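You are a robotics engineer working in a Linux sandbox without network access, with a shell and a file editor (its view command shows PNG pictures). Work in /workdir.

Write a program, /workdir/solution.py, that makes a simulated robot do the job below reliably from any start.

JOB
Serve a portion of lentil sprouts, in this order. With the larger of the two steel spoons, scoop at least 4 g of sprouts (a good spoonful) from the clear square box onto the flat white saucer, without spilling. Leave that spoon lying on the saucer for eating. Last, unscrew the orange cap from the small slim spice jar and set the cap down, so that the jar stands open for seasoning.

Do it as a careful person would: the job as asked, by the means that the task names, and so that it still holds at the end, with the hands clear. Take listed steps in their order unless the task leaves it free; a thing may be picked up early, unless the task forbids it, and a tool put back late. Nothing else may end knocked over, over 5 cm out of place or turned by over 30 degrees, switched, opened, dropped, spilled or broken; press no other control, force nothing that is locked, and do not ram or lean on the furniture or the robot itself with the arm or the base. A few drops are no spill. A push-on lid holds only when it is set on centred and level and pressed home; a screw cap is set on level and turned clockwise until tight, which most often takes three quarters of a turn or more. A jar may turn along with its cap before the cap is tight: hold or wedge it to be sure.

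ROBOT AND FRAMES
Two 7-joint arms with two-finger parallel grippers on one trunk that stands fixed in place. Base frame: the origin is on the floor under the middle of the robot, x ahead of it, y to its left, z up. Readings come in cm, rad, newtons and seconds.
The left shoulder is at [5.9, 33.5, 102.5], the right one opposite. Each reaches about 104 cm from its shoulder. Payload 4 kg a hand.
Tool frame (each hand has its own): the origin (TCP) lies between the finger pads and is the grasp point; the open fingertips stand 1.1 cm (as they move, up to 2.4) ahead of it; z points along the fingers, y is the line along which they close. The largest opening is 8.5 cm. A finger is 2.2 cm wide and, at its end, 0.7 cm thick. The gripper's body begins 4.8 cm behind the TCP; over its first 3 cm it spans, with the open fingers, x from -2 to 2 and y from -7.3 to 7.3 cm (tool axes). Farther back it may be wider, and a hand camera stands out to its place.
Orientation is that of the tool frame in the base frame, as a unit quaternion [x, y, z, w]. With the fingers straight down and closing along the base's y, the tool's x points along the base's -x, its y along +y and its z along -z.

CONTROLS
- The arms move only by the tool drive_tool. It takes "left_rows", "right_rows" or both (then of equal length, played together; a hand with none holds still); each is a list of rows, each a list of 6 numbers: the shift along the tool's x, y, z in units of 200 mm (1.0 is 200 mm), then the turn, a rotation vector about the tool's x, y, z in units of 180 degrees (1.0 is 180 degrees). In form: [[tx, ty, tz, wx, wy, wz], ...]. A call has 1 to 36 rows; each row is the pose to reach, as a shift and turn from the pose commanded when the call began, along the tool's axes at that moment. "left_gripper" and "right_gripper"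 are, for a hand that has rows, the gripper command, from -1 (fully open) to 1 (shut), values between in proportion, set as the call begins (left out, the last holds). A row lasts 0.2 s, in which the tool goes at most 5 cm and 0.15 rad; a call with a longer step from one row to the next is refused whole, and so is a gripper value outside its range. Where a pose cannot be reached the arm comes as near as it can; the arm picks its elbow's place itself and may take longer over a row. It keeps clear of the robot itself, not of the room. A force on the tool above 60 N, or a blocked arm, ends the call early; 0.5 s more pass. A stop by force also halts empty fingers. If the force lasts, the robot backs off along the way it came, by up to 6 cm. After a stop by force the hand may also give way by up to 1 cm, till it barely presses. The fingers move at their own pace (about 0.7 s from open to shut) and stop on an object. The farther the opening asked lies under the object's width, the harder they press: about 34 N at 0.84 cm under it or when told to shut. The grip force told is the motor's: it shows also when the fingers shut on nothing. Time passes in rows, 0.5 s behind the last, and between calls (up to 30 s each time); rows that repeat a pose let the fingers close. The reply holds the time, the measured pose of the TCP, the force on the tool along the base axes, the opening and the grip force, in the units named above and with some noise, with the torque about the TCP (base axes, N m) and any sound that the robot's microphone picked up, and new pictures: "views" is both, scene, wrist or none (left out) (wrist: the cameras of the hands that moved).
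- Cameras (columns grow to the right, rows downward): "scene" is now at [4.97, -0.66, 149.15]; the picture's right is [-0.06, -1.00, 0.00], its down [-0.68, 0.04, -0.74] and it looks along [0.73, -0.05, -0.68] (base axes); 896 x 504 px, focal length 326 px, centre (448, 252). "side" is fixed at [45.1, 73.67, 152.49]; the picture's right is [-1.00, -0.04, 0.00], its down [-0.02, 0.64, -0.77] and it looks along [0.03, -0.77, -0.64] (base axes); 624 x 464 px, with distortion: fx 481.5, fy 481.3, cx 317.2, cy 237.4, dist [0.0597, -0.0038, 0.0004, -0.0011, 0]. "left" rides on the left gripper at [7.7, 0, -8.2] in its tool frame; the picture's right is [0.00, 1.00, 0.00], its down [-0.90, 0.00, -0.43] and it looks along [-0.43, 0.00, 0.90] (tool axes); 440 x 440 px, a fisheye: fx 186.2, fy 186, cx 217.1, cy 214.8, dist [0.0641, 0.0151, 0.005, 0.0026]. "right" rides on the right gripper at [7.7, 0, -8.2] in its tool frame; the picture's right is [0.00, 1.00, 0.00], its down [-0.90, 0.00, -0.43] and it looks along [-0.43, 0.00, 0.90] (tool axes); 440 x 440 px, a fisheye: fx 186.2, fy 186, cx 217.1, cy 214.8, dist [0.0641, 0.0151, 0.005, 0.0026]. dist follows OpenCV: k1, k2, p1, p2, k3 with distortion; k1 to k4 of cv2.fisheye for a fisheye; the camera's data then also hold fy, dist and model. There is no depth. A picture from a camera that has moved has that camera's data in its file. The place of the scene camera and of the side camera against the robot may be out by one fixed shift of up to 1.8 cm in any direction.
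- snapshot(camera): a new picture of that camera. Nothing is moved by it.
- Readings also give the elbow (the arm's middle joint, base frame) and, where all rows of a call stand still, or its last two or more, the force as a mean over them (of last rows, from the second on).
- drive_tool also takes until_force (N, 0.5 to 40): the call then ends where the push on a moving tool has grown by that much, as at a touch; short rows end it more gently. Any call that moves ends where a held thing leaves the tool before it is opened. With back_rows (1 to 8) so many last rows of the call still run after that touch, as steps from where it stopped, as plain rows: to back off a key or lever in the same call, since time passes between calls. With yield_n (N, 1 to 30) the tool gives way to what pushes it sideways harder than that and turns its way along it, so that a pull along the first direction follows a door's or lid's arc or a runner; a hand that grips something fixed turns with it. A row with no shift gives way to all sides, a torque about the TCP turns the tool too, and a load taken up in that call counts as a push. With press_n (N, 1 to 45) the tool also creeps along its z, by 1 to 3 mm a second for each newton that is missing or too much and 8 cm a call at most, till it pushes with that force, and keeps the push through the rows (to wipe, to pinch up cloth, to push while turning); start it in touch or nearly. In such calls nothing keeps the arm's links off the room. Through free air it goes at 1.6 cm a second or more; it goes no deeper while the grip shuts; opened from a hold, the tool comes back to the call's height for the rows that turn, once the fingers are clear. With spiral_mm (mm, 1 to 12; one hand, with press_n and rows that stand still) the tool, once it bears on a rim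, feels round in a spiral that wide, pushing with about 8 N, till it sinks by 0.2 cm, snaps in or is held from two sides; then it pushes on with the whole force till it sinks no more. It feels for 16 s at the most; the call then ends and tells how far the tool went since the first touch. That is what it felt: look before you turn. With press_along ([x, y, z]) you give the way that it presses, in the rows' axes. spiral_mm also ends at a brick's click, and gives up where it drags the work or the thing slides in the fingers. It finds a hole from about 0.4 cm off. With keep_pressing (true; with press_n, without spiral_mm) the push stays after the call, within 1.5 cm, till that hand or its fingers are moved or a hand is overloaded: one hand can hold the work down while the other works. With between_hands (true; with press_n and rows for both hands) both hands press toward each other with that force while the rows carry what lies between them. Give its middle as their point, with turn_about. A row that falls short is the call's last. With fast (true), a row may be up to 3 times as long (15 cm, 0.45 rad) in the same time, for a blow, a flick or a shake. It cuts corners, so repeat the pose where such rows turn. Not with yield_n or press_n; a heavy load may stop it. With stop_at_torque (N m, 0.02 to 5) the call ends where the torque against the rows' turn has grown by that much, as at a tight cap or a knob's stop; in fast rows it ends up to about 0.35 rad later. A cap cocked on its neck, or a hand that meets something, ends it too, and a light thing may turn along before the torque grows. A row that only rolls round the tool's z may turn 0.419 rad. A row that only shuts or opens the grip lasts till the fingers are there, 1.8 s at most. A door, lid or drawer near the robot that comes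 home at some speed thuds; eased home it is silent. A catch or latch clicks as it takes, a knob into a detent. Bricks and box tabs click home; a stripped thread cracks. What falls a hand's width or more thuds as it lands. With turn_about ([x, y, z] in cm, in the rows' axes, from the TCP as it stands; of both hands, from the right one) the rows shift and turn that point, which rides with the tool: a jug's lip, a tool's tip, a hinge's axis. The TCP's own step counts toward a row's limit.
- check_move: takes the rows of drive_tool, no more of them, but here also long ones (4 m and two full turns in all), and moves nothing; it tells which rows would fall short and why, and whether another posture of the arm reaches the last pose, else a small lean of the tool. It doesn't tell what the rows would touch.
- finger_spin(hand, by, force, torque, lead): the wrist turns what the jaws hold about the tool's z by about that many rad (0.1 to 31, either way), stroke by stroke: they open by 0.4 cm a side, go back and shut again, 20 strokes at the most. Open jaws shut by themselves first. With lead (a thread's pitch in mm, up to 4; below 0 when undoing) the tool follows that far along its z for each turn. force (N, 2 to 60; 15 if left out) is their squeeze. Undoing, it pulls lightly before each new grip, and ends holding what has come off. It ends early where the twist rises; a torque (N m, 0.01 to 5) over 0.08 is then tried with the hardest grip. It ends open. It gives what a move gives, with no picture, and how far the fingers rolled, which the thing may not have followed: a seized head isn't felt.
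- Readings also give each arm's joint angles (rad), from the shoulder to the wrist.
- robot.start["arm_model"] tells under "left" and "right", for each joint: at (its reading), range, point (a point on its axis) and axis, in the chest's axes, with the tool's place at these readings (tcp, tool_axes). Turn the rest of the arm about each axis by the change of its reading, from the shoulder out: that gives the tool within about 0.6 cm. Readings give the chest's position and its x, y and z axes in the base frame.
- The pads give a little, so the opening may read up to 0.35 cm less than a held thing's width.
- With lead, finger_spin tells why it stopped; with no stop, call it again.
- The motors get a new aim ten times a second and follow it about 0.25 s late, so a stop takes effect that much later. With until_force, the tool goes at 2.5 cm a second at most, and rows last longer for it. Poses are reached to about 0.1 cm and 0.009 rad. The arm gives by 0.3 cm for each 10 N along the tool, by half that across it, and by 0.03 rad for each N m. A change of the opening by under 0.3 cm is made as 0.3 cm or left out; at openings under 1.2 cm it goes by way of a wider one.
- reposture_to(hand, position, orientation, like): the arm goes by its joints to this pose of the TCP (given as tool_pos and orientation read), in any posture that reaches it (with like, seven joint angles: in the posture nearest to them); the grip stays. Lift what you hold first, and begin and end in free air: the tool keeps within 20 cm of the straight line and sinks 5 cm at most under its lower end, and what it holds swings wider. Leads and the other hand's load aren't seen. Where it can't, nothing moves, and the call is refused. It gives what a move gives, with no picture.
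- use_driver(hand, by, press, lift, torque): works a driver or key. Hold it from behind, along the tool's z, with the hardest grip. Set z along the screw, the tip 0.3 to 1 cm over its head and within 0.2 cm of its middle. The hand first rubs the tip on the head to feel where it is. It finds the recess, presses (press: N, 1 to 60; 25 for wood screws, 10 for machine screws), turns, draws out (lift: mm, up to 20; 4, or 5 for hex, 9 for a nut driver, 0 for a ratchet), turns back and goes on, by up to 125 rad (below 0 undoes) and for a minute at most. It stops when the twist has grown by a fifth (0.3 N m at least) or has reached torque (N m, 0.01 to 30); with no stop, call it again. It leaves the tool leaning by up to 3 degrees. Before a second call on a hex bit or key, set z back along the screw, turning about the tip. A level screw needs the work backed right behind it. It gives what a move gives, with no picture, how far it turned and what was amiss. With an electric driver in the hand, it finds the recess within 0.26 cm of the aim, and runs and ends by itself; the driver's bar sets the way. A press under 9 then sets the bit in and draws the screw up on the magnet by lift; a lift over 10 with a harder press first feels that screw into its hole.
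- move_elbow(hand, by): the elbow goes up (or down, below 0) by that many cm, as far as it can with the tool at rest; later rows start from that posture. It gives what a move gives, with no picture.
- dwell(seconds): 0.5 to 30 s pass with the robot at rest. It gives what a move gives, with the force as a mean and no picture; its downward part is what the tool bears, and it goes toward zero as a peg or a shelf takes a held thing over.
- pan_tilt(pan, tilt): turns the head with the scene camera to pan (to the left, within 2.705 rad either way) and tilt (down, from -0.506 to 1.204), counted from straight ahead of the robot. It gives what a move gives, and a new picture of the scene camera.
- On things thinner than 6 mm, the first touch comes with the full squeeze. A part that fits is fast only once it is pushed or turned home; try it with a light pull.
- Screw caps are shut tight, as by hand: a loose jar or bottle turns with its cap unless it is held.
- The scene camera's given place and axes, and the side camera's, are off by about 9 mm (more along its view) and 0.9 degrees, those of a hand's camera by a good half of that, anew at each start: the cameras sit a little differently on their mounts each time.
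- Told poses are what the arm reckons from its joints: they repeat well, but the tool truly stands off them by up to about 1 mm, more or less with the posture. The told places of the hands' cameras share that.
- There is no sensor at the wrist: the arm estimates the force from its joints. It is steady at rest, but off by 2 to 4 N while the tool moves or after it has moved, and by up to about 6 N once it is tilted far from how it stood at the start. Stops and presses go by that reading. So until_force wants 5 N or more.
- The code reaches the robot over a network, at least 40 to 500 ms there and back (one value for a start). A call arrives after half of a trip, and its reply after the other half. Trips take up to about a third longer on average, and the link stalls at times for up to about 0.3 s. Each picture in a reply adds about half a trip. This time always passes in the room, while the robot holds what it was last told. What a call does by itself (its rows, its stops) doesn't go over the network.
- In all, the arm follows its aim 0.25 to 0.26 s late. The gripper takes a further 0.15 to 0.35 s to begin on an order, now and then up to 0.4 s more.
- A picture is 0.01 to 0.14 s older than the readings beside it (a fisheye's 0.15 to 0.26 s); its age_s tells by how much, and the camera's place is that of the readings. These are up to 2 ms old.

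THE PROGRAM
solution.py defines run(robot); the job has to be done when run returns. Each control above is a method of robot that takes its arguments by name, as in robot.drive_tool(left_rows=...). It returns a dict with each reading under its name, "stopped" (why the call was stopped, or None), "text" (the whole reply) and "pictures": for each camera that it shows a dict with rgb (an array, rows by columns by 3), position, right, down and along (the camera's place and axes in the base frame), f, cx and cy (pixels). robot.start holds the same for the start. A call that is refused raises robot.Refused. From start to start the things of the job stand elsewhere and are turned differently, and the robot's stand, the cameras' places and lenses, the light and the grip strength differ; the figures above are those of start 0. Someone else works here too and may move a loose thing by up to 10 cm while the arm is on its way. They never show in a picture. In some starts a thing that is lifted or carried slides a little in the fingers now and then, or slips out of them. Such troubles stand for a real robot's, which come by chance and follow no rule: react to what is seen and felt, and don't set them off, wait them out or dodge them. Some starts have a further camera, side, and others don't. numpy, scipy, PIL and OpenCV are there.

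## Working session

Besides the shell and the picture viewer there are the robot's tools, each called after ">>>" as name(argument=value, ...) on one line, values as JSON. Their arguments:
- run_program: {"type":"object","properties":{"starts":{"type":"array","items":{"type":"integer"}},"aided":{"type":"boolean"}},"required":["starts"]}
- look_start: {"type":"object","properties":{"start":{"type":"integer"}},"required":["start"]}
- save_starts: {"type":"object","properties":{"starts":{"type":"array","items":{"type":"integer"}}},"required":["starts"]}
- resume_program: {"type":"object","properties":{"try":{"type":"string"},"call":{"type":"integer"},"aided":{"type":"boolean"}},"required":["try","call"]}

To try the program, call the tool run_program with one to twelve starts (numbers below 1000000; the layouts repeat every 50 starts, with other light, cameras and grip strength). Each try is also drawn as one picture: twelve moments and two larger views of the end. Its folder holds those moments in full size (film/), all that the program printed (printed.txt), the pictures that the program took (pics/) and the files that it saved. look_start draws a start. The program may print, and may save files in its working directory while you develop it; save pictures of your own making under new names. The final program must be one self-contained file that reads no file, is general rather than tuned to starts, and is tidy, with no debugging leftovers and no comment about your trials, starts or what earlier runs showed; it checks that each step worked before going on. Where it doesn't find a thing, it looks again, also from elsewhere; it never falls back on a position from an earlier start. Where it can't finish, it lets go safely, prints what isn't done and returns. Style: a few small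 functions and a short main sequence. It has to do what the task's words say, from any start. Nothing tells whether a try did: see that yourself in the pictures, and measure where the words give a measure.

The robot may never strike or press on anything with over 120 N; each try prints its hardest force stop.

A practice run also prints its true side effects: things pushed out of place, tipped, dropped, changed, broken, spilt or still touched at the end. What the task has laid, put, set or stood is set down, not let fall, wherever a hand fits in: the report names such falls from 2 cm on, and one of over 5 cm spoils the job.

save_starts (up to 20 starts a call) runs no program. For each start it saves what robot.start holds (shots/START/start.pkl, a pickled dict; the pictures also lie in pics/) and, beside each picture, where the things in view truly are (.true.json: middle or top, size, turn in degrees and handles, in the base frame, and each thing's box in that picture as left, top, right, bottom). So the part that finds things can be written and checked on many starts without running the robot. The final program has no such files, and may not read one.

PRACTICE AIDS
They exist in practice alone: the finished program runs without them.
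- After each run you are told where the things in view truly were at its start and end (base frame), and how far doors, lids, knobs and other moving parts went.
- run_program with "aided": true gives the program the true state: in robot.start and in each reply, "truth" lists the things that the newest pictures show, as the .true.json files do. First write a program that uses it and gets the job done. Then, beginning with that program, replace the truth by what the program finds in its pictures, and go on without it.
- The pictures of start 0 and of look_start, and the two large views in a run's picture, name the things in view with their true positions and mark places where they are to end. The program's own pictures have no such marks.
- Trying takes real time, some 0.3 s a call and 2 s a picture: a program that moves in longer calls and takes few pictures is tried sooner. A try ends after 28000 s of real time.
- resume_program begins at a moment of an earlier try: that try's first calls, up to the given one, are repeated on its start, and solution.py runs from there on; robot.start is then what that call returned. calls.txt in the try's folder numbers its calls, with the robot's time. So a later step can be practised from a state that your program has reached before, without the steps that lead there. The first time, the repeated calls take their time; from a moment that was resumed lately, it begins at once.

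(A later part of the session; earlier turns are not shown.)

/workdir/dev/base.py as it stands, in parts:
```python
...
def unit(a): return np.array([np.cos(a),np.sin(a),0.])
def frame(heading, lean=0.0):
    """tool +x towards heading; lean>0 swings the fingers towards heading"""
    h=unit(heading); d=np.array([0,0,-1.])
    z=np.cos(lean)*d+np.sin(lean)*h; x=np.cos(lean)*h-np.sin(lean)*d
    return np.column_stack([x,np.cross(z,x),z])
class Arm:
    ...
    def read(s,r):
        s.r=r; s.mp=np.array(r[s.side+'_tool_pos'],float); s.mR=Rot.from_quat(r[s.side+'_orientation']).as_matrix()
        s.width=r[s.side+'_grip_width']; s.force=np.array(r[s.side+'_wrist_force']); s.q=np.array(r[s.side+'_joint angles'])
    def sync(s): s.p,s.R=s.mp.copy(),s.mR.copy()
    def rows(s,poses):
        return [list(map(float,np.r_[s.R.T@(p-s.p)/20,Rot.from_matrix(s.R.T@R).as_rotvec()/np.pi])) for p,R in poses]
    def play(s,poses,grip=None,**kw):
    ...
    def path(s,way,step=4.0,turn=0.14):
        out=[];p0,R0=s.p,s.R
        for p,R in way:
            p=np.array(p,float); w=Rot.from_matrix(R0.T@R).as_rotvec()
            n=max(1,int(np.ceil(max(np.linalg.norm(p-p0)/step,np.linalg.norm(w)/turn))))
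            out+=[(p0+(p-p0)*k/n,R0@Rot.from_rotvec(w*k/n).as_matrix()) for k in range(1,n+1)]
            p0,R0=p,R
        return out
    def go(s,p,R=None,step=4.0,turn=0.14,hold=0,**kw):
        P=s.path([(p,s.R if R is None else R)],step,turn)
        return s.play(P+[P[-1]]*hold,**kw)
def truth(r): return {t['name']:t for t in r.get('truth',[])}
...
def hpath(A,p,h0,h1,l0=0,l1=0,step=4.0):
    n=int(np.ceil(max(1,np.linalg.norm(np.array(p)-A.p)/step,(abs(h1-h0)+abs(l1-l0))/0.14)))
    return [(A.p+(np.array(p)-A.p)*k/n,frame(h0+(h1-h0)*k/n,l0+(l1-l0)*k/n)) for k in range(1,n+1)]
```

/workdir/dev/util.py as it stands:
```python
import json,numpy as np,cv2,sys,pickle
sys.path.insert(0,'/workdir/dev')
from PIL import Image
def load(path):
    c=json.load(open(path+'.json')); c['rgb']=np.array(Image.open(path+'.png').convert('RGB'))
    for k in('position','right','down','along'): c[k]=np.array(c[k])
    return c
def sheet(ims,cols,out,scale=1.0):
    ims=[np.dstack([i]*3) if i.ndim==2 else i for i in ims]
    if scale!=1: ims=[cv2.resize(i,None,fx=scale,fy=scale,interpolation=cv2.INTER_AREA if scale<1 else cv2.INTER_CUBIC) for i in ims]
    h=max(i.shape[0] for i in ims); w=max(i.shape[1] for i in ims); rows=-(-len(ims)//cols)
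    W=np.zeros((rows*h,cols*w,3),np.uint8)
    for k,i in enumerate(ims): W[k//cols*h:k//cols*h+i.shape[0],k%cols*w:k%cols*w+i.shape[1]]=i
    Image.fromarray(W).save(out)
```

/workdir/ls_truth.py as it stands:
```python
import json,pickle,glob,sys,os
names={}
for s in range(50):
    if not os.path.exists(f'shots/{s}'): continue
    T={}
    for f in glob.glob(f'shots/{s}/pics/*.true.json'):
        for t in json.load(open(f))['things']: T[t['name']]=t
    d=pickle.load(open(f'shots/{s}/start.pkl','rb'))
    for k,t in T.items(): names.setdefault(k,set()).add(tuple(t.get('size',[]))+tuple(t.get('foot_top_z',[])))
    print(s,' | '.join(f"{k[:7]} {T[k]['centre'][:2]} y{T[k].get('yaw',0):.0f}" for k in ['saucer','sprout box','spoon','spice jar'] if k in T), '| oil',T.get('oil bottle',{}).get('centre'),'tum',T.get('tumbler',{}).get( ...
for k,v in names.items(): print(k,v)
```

>>> resume_program(try="005_start0", call=24, aided=true)

```text
start 0: the program ran to its end; ended at 61 s after 8 calls; force stops 0; side effects: spilled 6 ml or g; spoon is still touched; something was spilt; picture: runs/006_start0/film.png
truly, at the start (base frame, cm): spoon middle [51.6, -15.6, 90.9], turned -35.0 degrees; sprout box middle [56.0, 3.1, 93.3], turned -90.0 degrees; saucer middle [51.6, 31.1, 90.9], turned 74.0 degrees; spice jar middle [74.3, -0.3, 95.0], turned -140.0 degrees; lid middle [74.3, -0.3, 99.4], turned -140.0 degrees
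truly, at the end (base frame, cm): spoon middle [52.3, 0.4, 102.0], turned 35.0 degrees; sprout box middle [56.0, 3.1, 93.3], turned -90.0 degrees; saucer middle [51.6, 31.1, 90.9], turned 74.0 degrees; spice jar middle [74.3, -0.3, 95.0], turned -140.0 degrees; lid middle [74.3, -0.3, 99.4], turned -140.0 degrees; kitchen scale tare button middle [68.9, -38.7, 91.9], slid to -0.0 (shut 0.0, open 0.2); kitchen scale middle [77.5, -33.2, 90.9], turned -90.0 degrees
truly, parts that move: kitchen scale tare button slides from 0 (shut) to 2 (open) mm: -0 at the start, -0 to -0 on the way, -0 at the end
lt': 25, 'foot_top_z': [91.1, 100.6], 'handles': [[52.0, 0.3, 96.9]]}
[ 48.8   -2.11 101.61] [ 0.59   0.234 -0.04   1.836  0.023  0.548 -0.016] [-0.9  1.9 -0.9] 1.07 {'name': 'spoon', 'centre': [52.4, 0.4, 100.0], 'size': [18.9, 3.9, 1.8], 'yaw': 35.0, 'tilt': 6, 'foot_top_z': [98.2, 101.9], 'handles': [[50.3, -1.1, 99.8]]}
[ 48.71  -2.14 103.57] [ 0.588  0.209 -0.044  1.796  0.021  0.611 -0.016] [-0.8  1.7 -0.7] 1.07 {'name': 'spoon', 'centre': [52.3, 0.4, 102.0], 'size': [18.9, 3.9, 1.8], 'yaw': 35.0, 'tilt': 6, 'foot_top_z': [100.2, 103.8], 'handles': [[50.2, -1.1, 101.7]]}
time: 60.8
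left_tool_pos: [29.95, 50.0, 120.0]
left_orientation: [0.732, -0.681, 0.0, -0.001]
left_wrist_force: [-0.8, -1.1, 0.5]
left_mean force: [-0.63, -1.17, 0.54]
left_torque: [0.06, -0.08, -0.09]
left_grip_width: 8.51
left_grasp_force: 0.0
left_joint angles: [-0.695, -0.033, -0.07, 1.398, -0.002, 1.775, 2.124]
left_elbow: [4.5, 32.5, 144.48]
right_tool_pos: [48.71, -2.14, 103.57]
right_orientation: [0.919, 0.298, 0.247, -0.078]
right_wrist_force: [-0.8, 1.7, -0.7]
right_mean force: [-0.84, 1.58, -0.59]
right_torque: [-0.12, -0.14, -0.54]
right_grip_width: 1.07
right_grasp_force: 33.4
right_joint angles: [0.588, 0.209, -0.044, 1.796, 0.021, 0.611, -0.016]
right_elbow: [13.61, -28.58, 143.59]
right joints allow a turn about the tool's z of: [4.014, -4.014]
chest position: [0.02, -0.01, 102.49]
chest axes: [[1.0, 0.0, 0.0], [0.0, 1.0, 0.0], [0.0, 0.0, 1.0]]
head pan, tilt: [-0.098, 0.85] [{'name': 'spoon', 'centre': [52.3, 0.4, 102.0], 'size': [18.9, 3.9, 1.8], 'yaw': 35.0, 'tilt': 6, 'foot_top_z': [100.2, 103.8], 'handles': [[50.2, -1.1, 101.7]]}, {'name': 'sprout box', 'centre': [56.0, 3.1, 93.3], 'size': [17.6, 17.6, 6.6], 'yaw': -90.0, 'tilt': 0, 'foot_top_z': [90.0, 96.6]}, {'name': 'saucer', 'centre': [51.6, 31.1, 90.9], 'size': [15.0, 15.0, 1.9], 'yaw': 74.0, 'tilt': 0, 'foot_top_z': [90.0, 91.9]}, {'name': 'spice jar', 'centre': [74.3, -0.3, 95.0], 'size': [4.3, 4.3, 10.0], 'yaw': -140.0, 'tilt': 0, 'foot_top_z': [90.0, 100.0]}, {'name': 'lid', 'centre': [74.3, -0.3, 99.4], 'size': [3.9, 3.9, 1.8], 'yaw': -140.0, 'tilt': 0, 'foot_top_z': [98.5, 100.3]}, {'name': 'kitchen scale tare button', 'centre': [68.9, -38.7, 91.9], 'handles': [[68.9, -38.7, 92.1]], 'moves': 'slides', 'axis': [0.0, 0.0, -1.0], 'now': -0.0, 'shut_open': [0.0, 0.2]}, {'name': 'kitchen scale', 'centre':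 [77.5, -33.2, 90.9], 'size': [17.0, 22.0, 1.8], 'yaw': -90.0, 'tilt': 0, 'foot_top_z': [90.0, 91.8]}]
```

```bash
cd /workdir && head -5 runs/006_start0/printed.txt | cut -c1-260; cat > dev/show.py <<'E'
import sys,glob; sys.path.insert(0,'/workdir/dev')
from util import *
d=glob.glob('/workdir/runs/'+sys.argv[1]+'*')[0]+'/pics/'
fs=sorted(f for p in sys.argv[2].split(',') for f in glob.glob(d+'*'+p+'*.png'))
if len(sys.argv)>5: fs=eval('fs['+sys.argv[5]+']')
ims=[]
for f in fs:
    im=np.array(Image.open(f).convert('RGB')); cv2.putText(im,f.split('/')[-1][:-4],(5,18),0,0.6,(255,255,0),2); ims.append(im)
sheet(ims,int(sys.argv[3]),'/tmp/a.png',float(sys.argv[4])); print(len(ims))
E
python3 - <<'E'
import sys,glob; sys.path.insert(0,'/workdir/dev')
from util import *
d='runs/006_start0/pics/'
a=[np.array(Image.open(f).convert('RGB')) for f in sorted(glob.glob(d+'*right.png'))][-5:-1]
b=[cv2.resize(np.array(Image.open(f).convert('RGB'))[100:320,170:390],None,fx=2,fy=2,interpolation=cv2.INTER_CUBIC) for f in sorted(glob.glob(d+'*side.png'))][-4:]
sheet(a+b,4,'/tmp/a.png')
E
```

```text
[-1.08640497e+01  8.40375339e-03  2.81000000e+00]
[ 49.16  -1.82 108.48] [ 6.210e-01  8.100e-01 -5.000e-03  5.380e-01  2.000e-03  2.051e+00
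 -2.000e-03] [-0.3 -0.9  0. ] 1.07 {'name': 'spoon', 'centre': [50.7, -0.7, 104.0], 'size': [18.9, 3.9, 1.8], 'yaw': 35.0, 'tilt': 44, 'foot_top_z': [96.8, 111.2], 'handles': [[49.1, -1.8, 105.8]]}
[ 50.11  -1.1  101.69] [ 0.621  0.824 -0.009  0.731  0.005  1.843 -0.003] [ 0.7 -1.5 -0.3] 1.07 {'name': 'spoon', 'centre': [51.8, 0.1, 97.5], 'size': [18.9, 3.9, 1.8], 'yaw': 35.0, 'tilt': 39, 'foot_top_z': [90.8, 104.2], 'handles': [[50.1, -1.1, 99.1]]}
[51.53 -0.11 99.4 ] [ 0.613  0.642 -0.021  1.114  0.012  1.382 -0.005] [ 0.  -0.2 -0.1] 1.07 {'name': 'spoon', 'centre': [54.0, 1.7, 95.9], 'size': [18.9, 3.9, 1.8], 'yaw': 35.0, 'tilt': 25, 'foot_top_z': [91.1, 100.6], 'handles': [[52.0, 0.3, 96.9]]}
```

View /tmp/a.png

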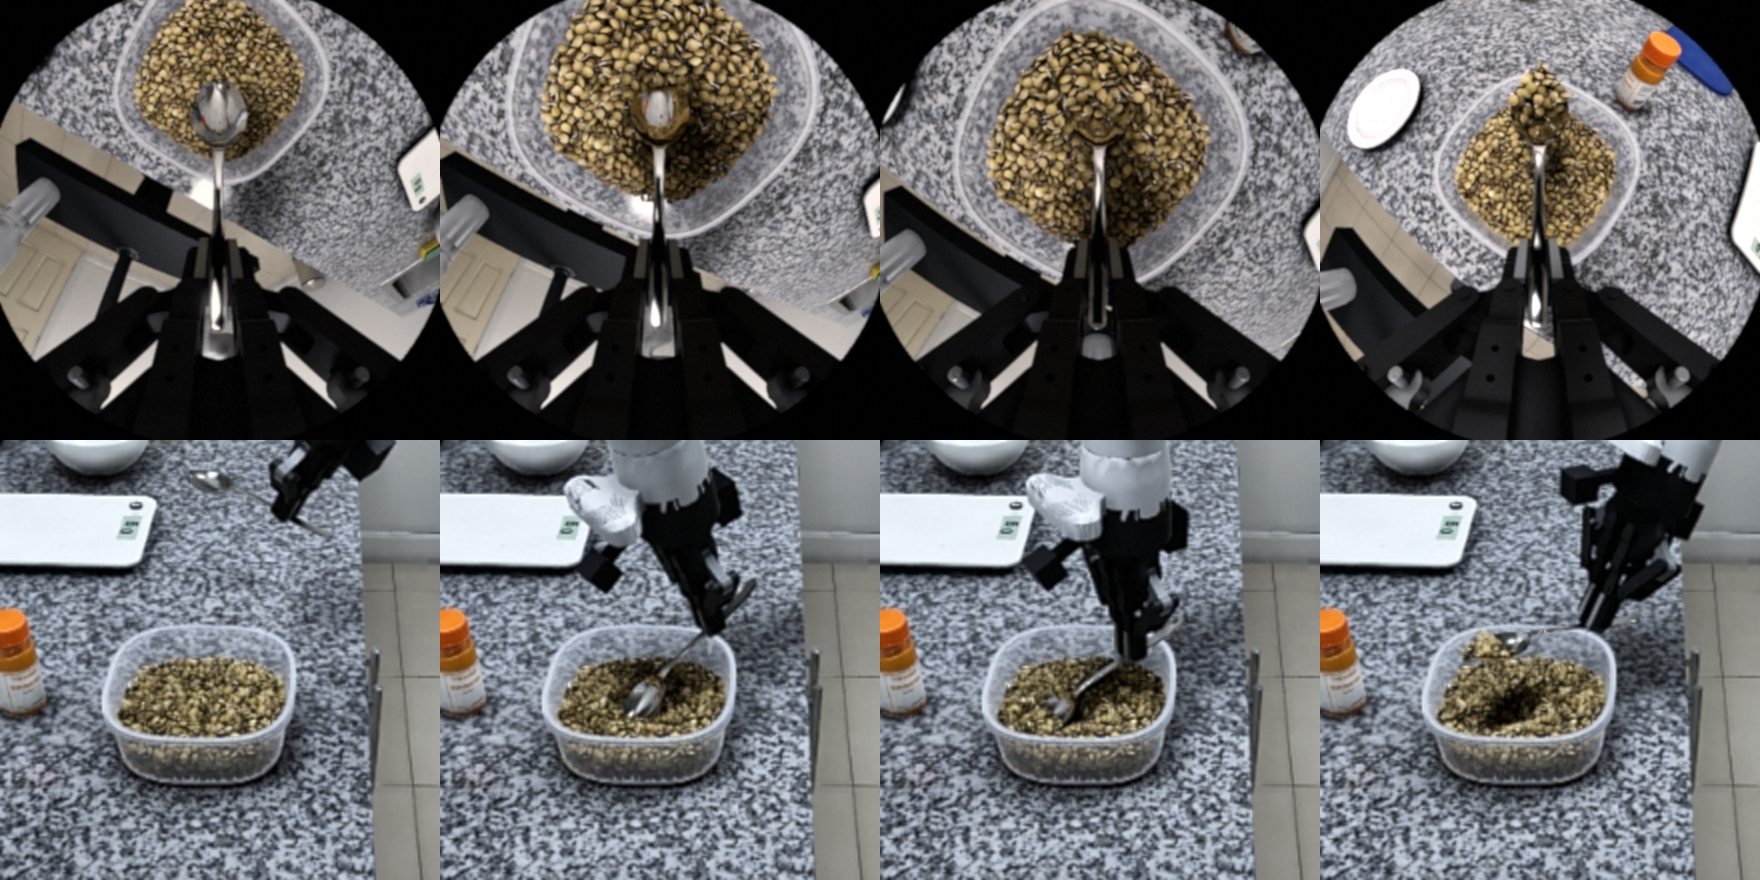

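```bash
cd /workdir && tail -2 runs/006_start0/calls.txt; cat > dev/e4.py <<'E'
def spoonR(h,pitch,roll=0):
    return Rot.from_euler('ZYX',[h,pitch,roll]).as_matrix()
def run(robot):
    A=Arm(robot,'right'); L=Arm(robot,'left')
    h=np.radians(36)
    S0=spoonR(h,np.radians(-6)); b0=np.array([52.3,0.4,102.0])+S0@[6.5,0,-0.9]
    off=S0.T@(A.p-b0); Rg=S0.T@A.R; print(off)
    def tool(b,h,pitch,roll=0):
        S=spoonR(*np.radians([h,pitch,roll])); return (np.array(b)+S@off,S@Rg)
    sc=np.array([51.6,31.1,0])
    def do(way,step=4,turn=0.14,**kw):
        P=A.path(way,step,turn); r=A.play(P+[P[-1]]*2,**kw); print(A.mp,A.q.round(2),A.force,A.width,truth(r).get('spoon')); return r
    L.play(hpath(L,[15,62,118],-1.5,-0.5))
    do([tool(sc+[0,0,100],25,-3)],1.5,views='wrist')
    do([tool(sc+[0,0,93.5],25,0)],1,views='wrist')
    do([tool(sc+[0,0,93],15,25,10)],1,0.07,views='wrist')
    do([tool(sc+[-0.5,0,93],10,38,20)],1,0.05,views='wrist')
    do([tool(sc+[-1,0,93],5,48,28)],1,0.05,views='wrist')
    do([tool(sc+[-1,0,93.3],0,56,35)],1,0.05,views='wrist')
    do([tool(sc+[-2,0,96],0,56,35)],1,0.05,views='wrist'); robot.snapshot(camera='side')
    do([tool(sc+[0,0,98],25,5)],views='wrist')
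    do([tool(sc+[3,0,92.5],25,5)],1,views='wrist'); robot.snapshot(camera='side')
E
cat dev/base.py dev/e4.py > solution.py
```

```text
31 59.0 s snapshot
32 60.8 s drive_tool
```

>>> resume_program(try="006_start0", call=32, aided=true)

```text
start 0: the program ran to its end; ended at 81 s after 12 calls; force stops 0; side effects: spilled 5 ml or g; spoon is still touched; something was spilt; picture: runs/007_start0/film.png
truly, at the start (base frame, cm): spoon middle [51.6, -15.6, 90.9], turned -35.0 degrees; sprout box middle [56.0, 3.1, 93.3], turned -90.0 degrees; saucer middle [51.6, 31.1, 90.9], turned 74.0 degrees; spice jar middle [74.3, -0.3, 95.0], turned -140.0 degrees; lid middle [74.3, -0.3, 99.4], turned -140.0 degrees
truly, at the end (base frame, cm): spoon middle [48.8, 28.4, 94.0], turned 24.0 degrees; sprout box middle [56.0, 3.1, 93.3], turned -90.0 degrees; saucer middle [51.6, 31.1, 90.9], turned 74.0 degrees; spice jar middle [74.3, -0.3, 95.0], turned -140.0 degrees; tumbler middle [75.0, 45.1, 94.6], turned -90.0 degrees; lid middle [74.3, -0.3, 99.4], turned -140.0 degrees; top counter drawer middle [62.7, 58.0, 77.8], slid to 0.0 (shut 0.0, open 47.5); teaspoon middle [73.0, 55.1, 90.7], turned 10.0 degrees; oil bottle middle [88.4, 29.3, 99.6], turned -70.0 degrees
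truly, parts that move: kitchen scale tare button slides from 0 (shut) to 2 (open) mm: -0 at the start, -0 to -0 on the way, -0 at the end; top counter drawer slides from 0 (shut) to 475 (open) mm: 0 at the start, 0 to 0 on the way, 0 at the end
  0.05745821   2.92953231]
[ 41.76  26.6  102.4 ] [ 1.2   0.7   0.08  1.03  0.28  1.06 -0.8 ] [-0.8  0.2 -1.9] 1.07 {'name': 'spoon', 'centre': [45.7, 28.4, 100.6], 'size': [18.9, 3.9, 1.8], 'yaw': 25.0, 'tilt': 3, 'foot_top_z': [99.3, 102.0], 'handles': [[43.3, 27.3, 100.5]]}
[41.88 26.68 96.54] [ 1.18  0.76  0.07  1.07  0.26  1.   -0.81] [-1.   1.1 -1.2] 1.07 {'name': 'spoon', 'centre': [45.7, 28.4, 94.6], 'size': [18.9, 3.9, 1.8], 'yaw': 24.0, 'tilt': 2, 'foot_top_z': [93.5, 95.6], 'handles': [[43.3, 27.3, 94.5]]}
[43.33 28.22 99.88] [ 0.98  1.16 -0.04  0.04 -0.06  1.82 -0.8 ] [-0.6  0.7 -2.7] 1.07 {'name': 'spoon', 'centre': [46.2, 29.4, 96.4], 'size': [18.9, 3.9, 1.8], 'yaw': 15.0, 'tilt': 26, 'foot_top_z': [91.5, 101.3], 'handles': [[43.9, 28.7, 97.4]]}
STOP/short None [ 44.6  29.  101.8] [ 43.4   28.16 100.07]
[ 43.4   28.16 100.07] [ 0.96  1.15 -0.06  0.07 -0.09  1.8  -0.82] [-0.2  1.1 -2.3] 1.07 {'name': 'spoon', 'centre': [46.2, 29.3, 96.5], 'size': [18.9, 3.9, 1.8], 'yaw': 15.0, 'tilt': 28, 'foot_top_z': [91.3, 101.7], 'handles': [[43.9, 28.7, 97.6]]}
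STOP/short None [ 45.5  29.3 102.7] [ 43.46  28.11 100.28]
[ 43.46  28.11 100.28] [ 0.95  1.17 -0.07  0.02 -0.1   1.83 -0.86] [-0.6  0.4 -2.5] 1.07 {'name': 'spoon', 'centre': [46.2, 29.2, 96.7], 'size': [18.9, 3.9, 1.8], 'yaw': 13.0, 'tilt': 30, 'foot_top_z': [91.2, 102.1], 'handles': [[43.9, 28.7, 97.8]]}
STOP/short None [ 46.6  29.5 103.5] [ 43.57  28.09 100.44]
[ 43.57  28.09 100.44] [ 0.93  1.16 -0.09  0.05 -0.13  1.81 -0.88] [-0.4  0.3 -2.7] 1.07 {'name': 'spoon', 'centre': [46.2, 29.2, 96.7], 'size': [18.9, 3.9, 1.8], 'yaw': 13.0, 'tilt': 32, 'foot_top_z': [91.0, 102.5], 'handles': [[43.9, 28.7, 98.0]]}
STOP/short None [ 45.6  29.5 106.2] [ 43.71  28.13 100.7 ]
[ 43.71  28.13 100.7 ] [ 0.91  1.16 -0.1   0.04 -0.16  1.81 -0.91] [-0.6  0.5 -2.4] 1.07 {'name': 'spoon', 'centre': [46.3, 29.2, 97.0], 'size': [18.9, 3.9, 1.8], 'yaw': 12.0, 'tilt': 35, 'foot_top_z': [91.0, 102.9], 'handles': [[44.0, 28.8, 98.2]]}
[ 42.08  26.72 101.92] [ 1.14  0.8   0.06  0.79  0.16  1.29 -0.69] [-1.1  1.3 -1.1] 1.07 {'name': 'spoon', 'centre': [45.7, 28.4, 99.5], 'size': [18.9, 3.9, 1.8], 'yaw': 24.0, 'tilt': 6, 'foot_top_z': [97.6, 101.4], 'handles': [[43.3, 27.3, 99.8]]}
[45.11 26.7  96.4 ] [ 1.09  0.86  0.06  0.85  0.16  1.17 -0.67] [-2.   0.9 -0.9] 1.07 {'name': 'spoon', 'centre': [48.8, 28.4, 94.0], 'size': [18.9, 3.9, 1.8], 'yaw': 24.0, 'tilt': 6, 'foot_top_z': [92.1, 95.9], 'handles': [[46.4, 27.3, 94.2]]}
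```

```bash
cd /workdir && python3 dev/show.py 007 right 4 0.8 "-8:"
```

```text
8
```

View /tmp/a.png

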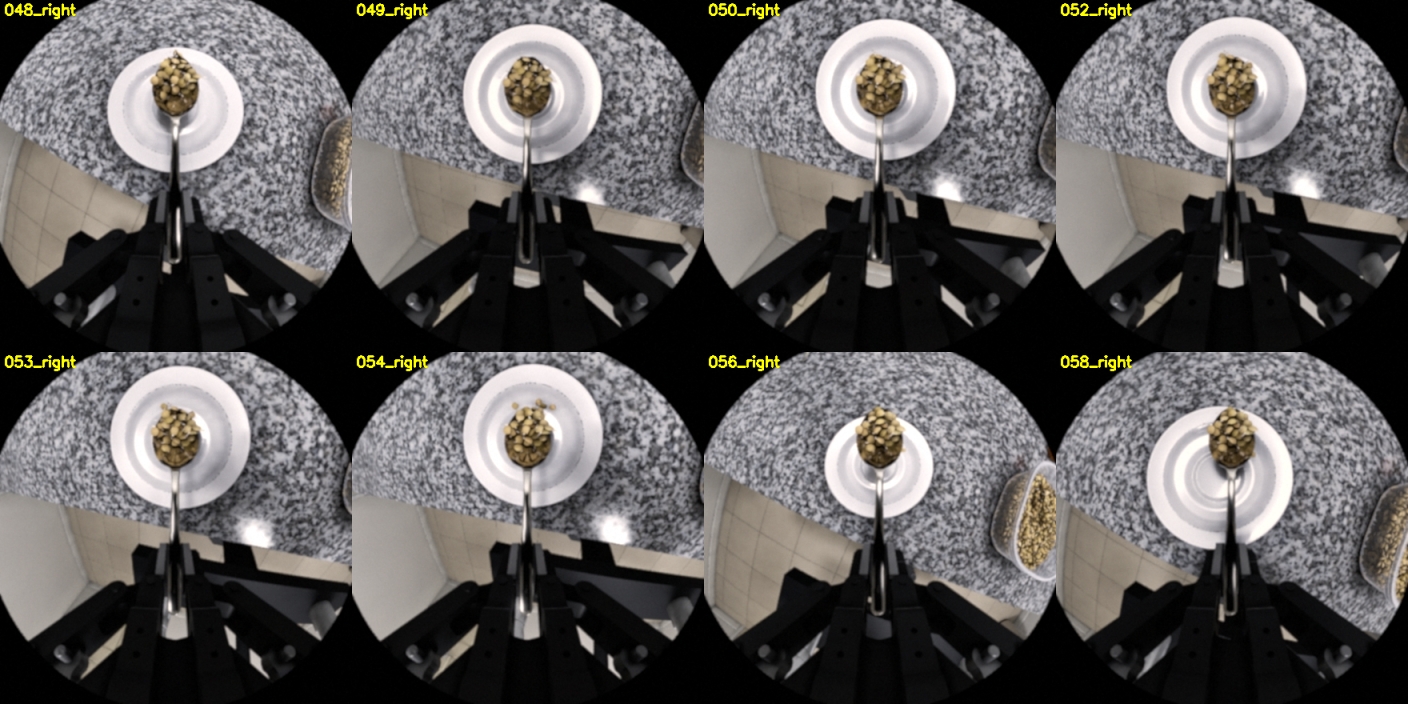

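```bash
cd /workdir && cat > dev/e5.py <<'E'
def run(robot):
    A=Arm(robot,'right'); L=Arm(robot,'left'); r=np.radians
    jar=np.array([74.3,-0.3,90.])
    L.play(hpath(L,[38,35,118],-np.pi,r(-60)))
    A.play(hpath(A,[50,-20,112],np.pi,r(55),0,r(30)))
    A.play(hpath(A,jar-9*unit(r(55))+[0,0,8],r(55),r(55),r(30),r(70)))
    A.go(A.p,hold=1,views='both'); print(A.q)
    A.go(jar-0.5*unit(r(55))+[0,0,4.2],step=2,hold=2,views='wrist'); print(A.q,A.force)
    x=A.go(A.p,grip=1,hold=5,views='wrist'); print(A.width,x['right_grasp_force'],truth(x).get('spice jar'))
    x=A.go(A.p+[0,0,9],step=2,hold=2,views='wrist'); print(A.width,truth(x).get('spice jar'))
    m=np.array([52,6,99.]); h=r(75)
    x=A.go(m-0.5*unit(h)+[0,0,4.2],frame(h,r(70)),step=3,hold=2,views='both'); print(A.q,A.width,truth(x).get('spice jar'),truth(x).get('lid'))
    hl=r(-105)+2*np.pi*0
    L.play(hpath(L,[46,20,117],r(-60),hl),grip=-0.5); print(L.q)
    x=L.go(m+[0,0,16],hold=2,views='both'); print(x['text'])
    robot.snapshot(camera='side')
    print(robot.check_move(left_rows=L.rows([(m+[0,0,10.8],L.R)]+[(m+[0,0,10.8],frame(hl+r(k))) for k in (20,40,60,90,120)]))['text'])
    x=L.go(m+[0,0,10.8],step=1.5,hold=2,views='both'); print(L.q,L.force)
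    robot.snapshot(camera='side')
E
cat dev/base.py dev/e5.py > solution.py
```

```text
(no output)
```

>>> run_program(starts=[0], aided=true)

```text
start 0: the program ran to its end; ended at 26 s after 14 calls; force stops 0; side effects: spice jar was pushed out of place; spice jar is still touched; picture: runs/008_start0/film.png
truly, at the start (base frame, cm): spoon middle [51.6, -15.6, 90.9], turned -35.0 degrees; sprout box middle [56.0, 3.1, 93.3], turned -90.0 degrees; saucer middle [51.6, 31.1, 90.9], turned 74.0 degrees; spice jar middle [74.3, -0.3, 95.0], turned -140.0 degrees; lid middle [74.3, -0.3, 99.4], turned -140.0 degrees
truly, at the end (base frame, cm): spoon middle [51.6, -15.6, 90.9], turned -35.0 degrees; sprout box middle [55.9, 3.4, 93.3], turned -87.0 degrees; saucer middle [51.6, 31.1, 90.9], turned 74.0 degrees; spice jar middle [52.1, 6.0, 103.9], turned -120.0 degrees; lid middle [52.1, 6.0, 108.4], turned -120.0 degrees; bottle cap middle [88.4, 29.3, 108.6], turned -70.0 degrees; oil bottle middle [88.4, 29.3, 99.6], turned -70.0 degrees
truly, parts that move: kitchen scale tare button slides from 0 (shut) to 2 (open) mm: -0 at the start, -0 to -0 on the way, -0 at the end; dial turns from 0 (shut) to 355 (open) degrees: 0 at the start, 0 to 0 on the way, 0 at the end
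[ 0.079  0.724  0.075  1.789 -1.911  0.96   2.489]
[ 0.192  0.876  0.049  1.593 -2.005  0.855  2.477] [-0.7  1.5 -1.8]
4.11 33.4 {'name': 'spice jar', 'centre': [74.3, -0.3, 95.0], 'size': [4.3, 4.3, 10.0], 'yaw': -140.0, 'tilt': 0, 'foot_top_z': [90.0, 100.0]}
4.11 {'name': 'spice jar', 'centre': [74.3, -0.3, 104.0], 'size': [4.3, 4.3, 10.0], 'yaw': -140.0, 'tilt': 0, 'foot_top_z': [99.0, 109.0]}
[ 0.239  0.524 -0.031  1.977 -1.775  0.967  2.473] 4.11 {'name': 'spice jar', 'centre': [52.0, 6.0, 103.9], 'size': [4.3, 4.3, 10.0], 'yaw': -120.0, 'tilt': 0, 'foot_top_z': [98.9, 108.9]} {'name': 'lid', 'centre': [52.0, 6.0, 108.4], 'size': [3.9, 3.9, 1.8], 'yaw': -120.0, 'tilt': 0, 'foot_top_z': [107.5, 109.3]}
[-0.026  0.307 -0.518  1.134  0.152  1.737  1.386]
time: 24.2
left_tool_pos: [52.01, 6.01, 114.98]
left_orientation: [-0.61, 0.792, 0.0, -0.001]
left_wrist_force: [-0.4, -1.2, -0.3]
left_mean force: [-0.63, -1.69, 0.04]
left_torque: [0.12, -0.14, -0.15]
left_grip_width: 6.44
left_grasp_force: 0.2
left_joint angles: [0.347, 0.62, -0.492, 0.712, 0.288, 1.857, 1.154]
left_elbow: [29.0, 25.29, 136.91]
right_tool_pos: [51.92, 5.48, 103.19]
right_orientation: [0.65, 0.499, 0.455, -0.349]
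right_wrist_force: [-0.8, 2.4, -2.8]
right_mean force: [-0.72, 2.37, -2.73]
right_torque: [-0.1, 0.14, -0.39]
right_grip_width: 4.11
right_grasp_force: 33.0
right_joint angles: [0.239, 0.524, -0.031, 1.979, -1.777, 0.967, 2.475]
right_elbow: [26.49, -28.51, 138.88]
left joints allow a turn about the tool's z of: [2.094, -4.538]
chest position: [0.02, -0.01, 102.49]
chest axes: [[1.0, 0.0, 0.0], [0.0, 1.0, 0.0], [0.0, 0.0, 1.0]]
head pan, tilt: [-0.063, 0.744]
every row is in reach
[ 0.29   0.602 -0.529  0.929  0.29   1.674  1.121] [-1.5  0.6 -0.5]
```

```bash
cd /workdir && cat > dev/e6.py <<'E'
def run(robot):
    A=Arm(robot,'right'); L=Arm(robot,'left'); r=np.radians
    def tell(x):
        t=truth(robot.snapshot(camera='scene'))
        print([l for l in x['text'].split('\n') if not l.startswith(('right_','chest','head','left_elbow','left_torque','left_wrist','left_orient'))],x['stopped'],[k for k in x if not k.startswith(('left_','right_'))])
        print('   ',[(k,t[k]['centre'],t[k]['yaw'],t[k]['tilt']) for k in('spice jar','lid') if k in t])
    for by in (-0.6,-1.2,-2.5,-6):
        x=robot.finger_spin(hand='left',by=by,force=35,torque=2.0,lead=-3); tell(x)
        if x['left_grasp_force']>5: break
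    robot.snapshot(camera='side'); robot.snapshot(camera='left'); robot.snapshot(camera='right')
E
cat dev/base.py dev/e6.py > solution.py
```

```text
(no output)
```

>>> resume_program(try="008_start0", call=14, aided=true)

```text
start 0: the program ran to its end; ended at 73 s after 11 calls; force stops 0; side effects: spice jar was pushed out of place; spice jar is still touched; spice jar/cap is still touched; picture: runs/009_start0/film.png
truly, at the start (base frame, cm): spoon middle [51.6, -15.6, 90.9], turned -35.0 degrees; sprout box middle [56.0, 3.1, 93.3], turned -90.0 degrees; saucer middle [51.6, 31.1, 90.9], turned 74.0 degrees; spice jar middle [74.3, -0.3, 95.0], turned -140.0 degrees; lid middle [74.3, -0.3, 99.4], turned -140.0 degrees
truly, at the end (base frame, cm): spoon middle [51.6, -15.6, 90.9], turned -35.0 degrees; sprout box middle [55.9, 3.4, 93.3], turned -87.0 degrees; saucer middle [51.6, 31.1, 90.9], turned 74.0 degrees; spice jar middle [52.0, 6.1, 104.2], turned -120.0 degrees; lid middle [52.0, 6.1, 109.5], turned -115.0 degrees; bottle cap middle [88.4, 29.3, 108.6], turned -70.0 degrees; oil bottle middle [88.4, 29.3, 99.6], turned -70.0 degrees
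truly, parts that move: kitchen scale tare button slides from 0 (shut) to 2 (open) mm: -0 at the start, -0 to -0 on the way, -0 at the end; dial turns from 0 (shut) to 355 (open) degrees: 0 at the start, 0 to 0 on the way, 0 at the end
['time: 32.1', 'left_tool_pos: [51.99, 6.05, 109.81]', 'left_mean force: [0.6, 1.03, -1.01]', 'left_grip_width: 5.81', 'left_grasp_force: 0.0', 'left_joint angles: [0.342, 0.578, -0.398, 0.939, 0.213, 1.656, 0.569]', 'fingers rolled: -0.593', 'strokes: 1'] None ['stopped', 'text', 'time', 'chest position', 'chest axes', 'head pan, tilt', 'fingers rolled', 'strokes', 'truth', 'pictures']
    [('spice jar', [52.1, 6.0, 103.9], -120.0, 0), ('lid', [52.1, 6.0, 108.4], -86.0, 0)]
['time: 39.6', 'left_tool_pos: [52.1, 6.48, 109.74]', 'left_mean force: [-0.76, 2.84, -1.07]', 'left_grip_width: 5.74', 'left_grasp_force: 0.1', 'left_joint angles: [0.473, 0.552, -0.098, 0.948, 0.051, 1.646, -0.522]', 'fingers rolled: -1.204', 'strokes: 2'] None ['stopped', 'text', 'time', 'chest position', 'chest axes', 'head pan, tilt', 'fingers rolled', 'strokes', 'truth', 'pictures']
    [('spice jar', [52.2, 5.7, 104.2], -120.0, 0), ('lid', [52.2, 5.8, 108.8], -18.0, 0)]
['time: 63.7', 'left_tool_pos: [52.06, 6.19, 110.26]', 'left_mean force: [-0.44, -1.26, -0.15]', 'left_grip_width: 5.77', 'left_grasp_force: 0.1', 'left_joint angles: [0.515, 0.56, -0.014, 0.913, 0.0, 1.679, -0.878]', 'fingers rolled: -2.496', 'strokes: 3'] None ['stopped', 'text', 'time', 'chest position', 'chest axes', 'head pan, tilt', 'fingers rolled', 'strokes', 'truth', 'pictures']
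    [('spice jar', [52.0, 6.1, 104.2], -120.0, 1), ('lid', [52.0, 6.2, 108.9], 126.0, 1)]
['time: 72.2', 'left_tool_pos: [52.03, 6.18, 110.85]', 'left_grip_width: 3.89', 'left_grasp_force: 33.8', 'left_joint angles: [0.717, 0.571, 0.424, 0.904, -0.227, 1.716, -2.827]', 'fingers rolled: -2.094', 'strokes: 2', 'stopped: it has come off its thread and is still held'] it has come off its thread and is still held ['stopped', 'text', 'time', 'chest position', 'chest axes', 'head pan, tilt', 'fingers rolled', 'strokes', 'truth', 'pictures']
    [('spice jar', [52.0, 6.1, 104.2], -120.0, 1), ('lid', [52.0, 6.1, 109.5], -115.0, 1)]
```

```bash
cd /workdir && python3 - <<'E'
import sys,glob; sys.path.insert(0,'/workdir/dev')
from util import *
d='runs/009_start0/pics/'
o=lambda f:np.array(Image.open(f).convert('RGB'))
a=[cv2.resize(o(f)[130:350,320:540],None,fx=2,fy=2,interpolation=cv2.INTER_CUBIC) for f in sorted(glob.glob(d+'*scene.png'))][-5:]
b=[o(sorted(glob.glob(d+'*left.png'))[-1]),o(sorted(glob.glob(d+'*right.png'))[-1]),o(sorted(glob.glob('runs/008_start0/pics/*right.png'))[1])]
sheet(a+b,4,'/tmp/a.png',0.9)
E
```

```text
(no output)
```

View /tmp/a.png

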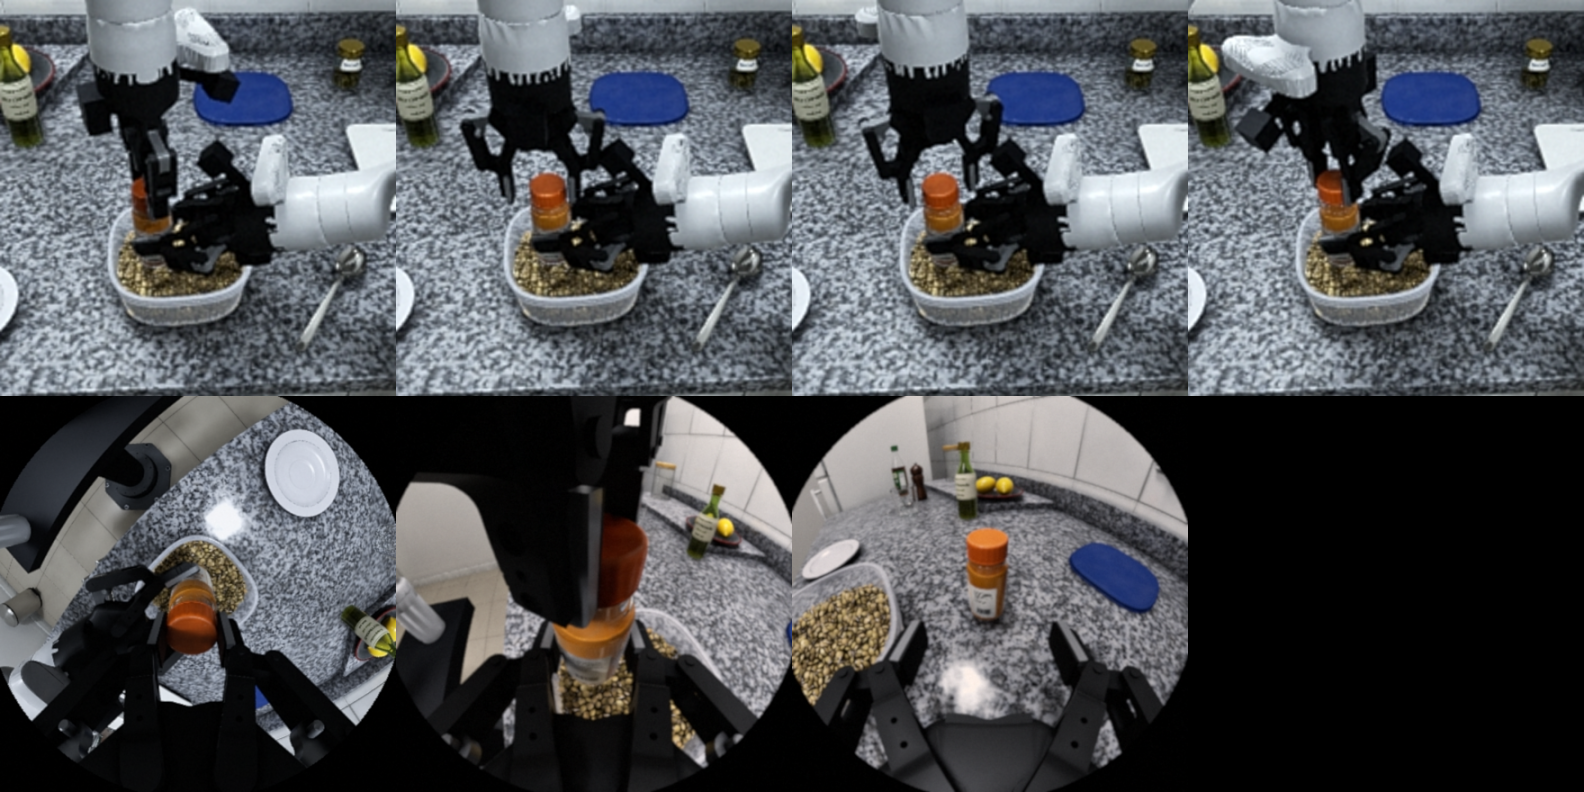

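```bash
cd /workdir
cat > dev/e7.py <<'E'
rad=np.radians
def spoonR(h,pitch,roll=0):
    return Rot.from_euler('ZYX',[h,pitch,roll]).as_matrix()
def run(robot):
    A=Arm(robot,'right'); L=Arm(robot,'left')
    T=truth(robot.start); last={}
    def see(tag,arm=None,name=None,cam=None):
        r=robot.snapshot(camera=cam or arm.side); t=truth(r)
        for k in t:
            if k in T and k in('saucer','sprout box','spice jar','spoon') and k!=name and np.linalg.norm(np.subtract(t[k]['centre'],T[k]['centre']))>0.25: print('   MOVED',k,T[k]['centre'],t[k]['centre'],t[k]['yaw'])
        T.update(t)
        if name and name in t:
            rel=(arm.mR.T@(np.array(t[name]['centre'])-arm.mp)).round(1)
            print(tag,name,'rel',rel,'z',t[name]['centre'][2],'yaw',t[name]['yaw'],'tilt',t[name]['tilt'],'w',arm.width,arm.r[arm.side+'_grasp_force'])
    L.play(hpath(L,[25,55,118],-np.pi,-0.7))
    sp=T['spoon']; yaw=rad(sp['yaw']); c=np.array(sp['centre'])
    A.play(hpath(A,c-5*unit(yaw)+[0,0,12],np.pi,yaw,0,0.5),grip=0.3)
    for _ in range(3):
        see('hover',A); yaw=rad(T['spoon']['yaw']); c=np.array(T['spoon']['centre']); g=c-4.4*unit(yaw); g[2]=95
        if np.linalg.norm(g-A.p)<0.5: break
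        A.go(g,frame(yaw,0.5))
    A.go(g-[0,0,2.25],step=1); A.go(A.p,grip=1,hold=5); see('grip',A,'spoon')
    S0=spoonR(yaw,0); b0=c+6.5*unit(yaw); b0[2]=90
    off=S0.T@(A.p-b0); Rg=S0.T@A.R
    def tool(b,h,pitch,roll=0):
        S=spoonR(*rad([h,pitch,roll])); return (np.array(b)+S@off,S@Rg)
    def do(tag,way,step=4,turn=0.14):
        P=A.path(way,step,turn); r=A.play(P+[P[-1]]); see(tag,A,'spoon'); return not r['stopped']
    if not do('lift',[(A.p+[0,0,9],A.R)],2): return
    box=np.array(T['sprout box']['centre'])*[1,1,0]; h=36
    if not do('over',[tool(box+[0,0,100],h,10)]): return
    box=np.array(T['sprout box']['centre'])*[1,1,0]
    def at(s,z,p): return tool(box+s*unit(rad(h))+[0,0,z],h,p)
    if not do('in',[at(-3.5,98,42),at(-3.5,94.8,42)],2): return
    if not do('scoop',[at(0,92.3,38),at(3,92,26),at(3,94,14),at(2,99,-3)],0.6,0.05): return
    sc=np.array(T['saucer']['centre'])*[1,1,0]
    if not do('carry',[tool(sc+[0,0,99],25,-3)],1.5): return
    sc=np.array(T['saucer']['centre'])*[1,1,0]
    if not do('dump1',[tool(sc+[0,0,93.5],25,0),tool(sc+[-.7,0,93.2],25,22,42)],1,0.07): return
    if not do('dump2',[tool(sc+[-1,0,93.4],25,30,55)],1,0.04): return
    if not do('dump3',[tool(sc+[-1,0.5,93.8],25,35,68),tool(sc+[-1,1,95],25,35,68)],0.5,0.04): return
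    sc=np.array(T['saucer']['centre'])*[1,1,0]
    b=sc+2.8*unit(rad(25))+2*unit(rad(115))
    if not do('lay',[tool(b+[0,0,95],25,5),tool(b+[0,0,91.3],25,5)],1): return
    A.go(A.p,grip=0.4,hold=3); A.go(A.p+[0,0,8],step=2); see('left',A,'spoon')
    A.go([50,-15,112],frame(rad(60),rad(30)),grip=-1)
    h=rad(65)
    jar=np.array(T['spice jar']['centre'])*[1,1,0]+[0,0,90]
    A.go(jar-9*unit(h)+[0,0,10],frame(h,rad(72))); see('hover',A)
    jar=np.array(T['spice jar']['centre'])*[1,1,0]+[0,0,90]
    A.go(jar-6*unit(h)+[0,0,4]);see('hover',A)
    A.go(jar-0.8*unit(h)+[0,0,4],step=2); A.go(A.p,grip=1,hold=5); see('grip',A,'spice jar'); home=(A.p,A.R)
    r=A.go(A.p+[0,0,9],step=2,hold=1); see('lift',A,'spice jar')
    if r['stopped']: return
    m=np.array([52,6,99.]); h=rad(75)
    r=A.go(m-0.8*unit(h)+[0,0,4],frame(h,rad(72)),step=3,hold=1); see('carry',A,'spice jar')
    if r['stopped']: return
    m=np.array(T['lid']['centre'])-[0,0,9.4]
    L.play(hpath(L,[46,20,117],-0.7,rad(75-35)),grip=-0.4)
    L.go(m+[0,0,16]); L.go(m+[0,0,10.8],step=1.5)
    for k in range(9):
        x=robot.finger_spin(hand='left',by=-1.2,force=35,torque=2.0,lead=-3); L.read(x); L.sync(); print('spin',x['fingers rolled'],x['strokes'],x['stopped'],L.mp,x['time'],L.q[6])
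        if x['left_grasp_force']>5: break
        L.go([m[0],m[1],L.p[2]],frame(rad(40)),turn=0.4)
    see('off',L,'lid'); L.go(L.p+[0,0,4],step=2); see('off',L,'lid')
    L.go([50,48,112],frame(0)); see('carry',L,'lid'); L.go([50,48,94]); L.go([50,48,91],until_force=5); see('down',L,'lid')
    L.go(L.p,grip=-0.5,hold=3); L.go(L.p+[0,0,15])
    A.go(home[0]+[0,0,9],home[1],step=3); see('back',A,'spice jar'); A.go(home[0]+[0,0,1.5]); A.go(home[0]-[0,0,1],until_force=5); see('down',A,'spice jar')
    A.go(A.p,grip=-1,hold=4); A.go(A.p-7*unit(rad(65))); A.go(A.p+[0,0,15]); see('end',A,'spice jar')
E
cat dev/base.py dev/e7.py > solution.py
```

```text
(no output)
```

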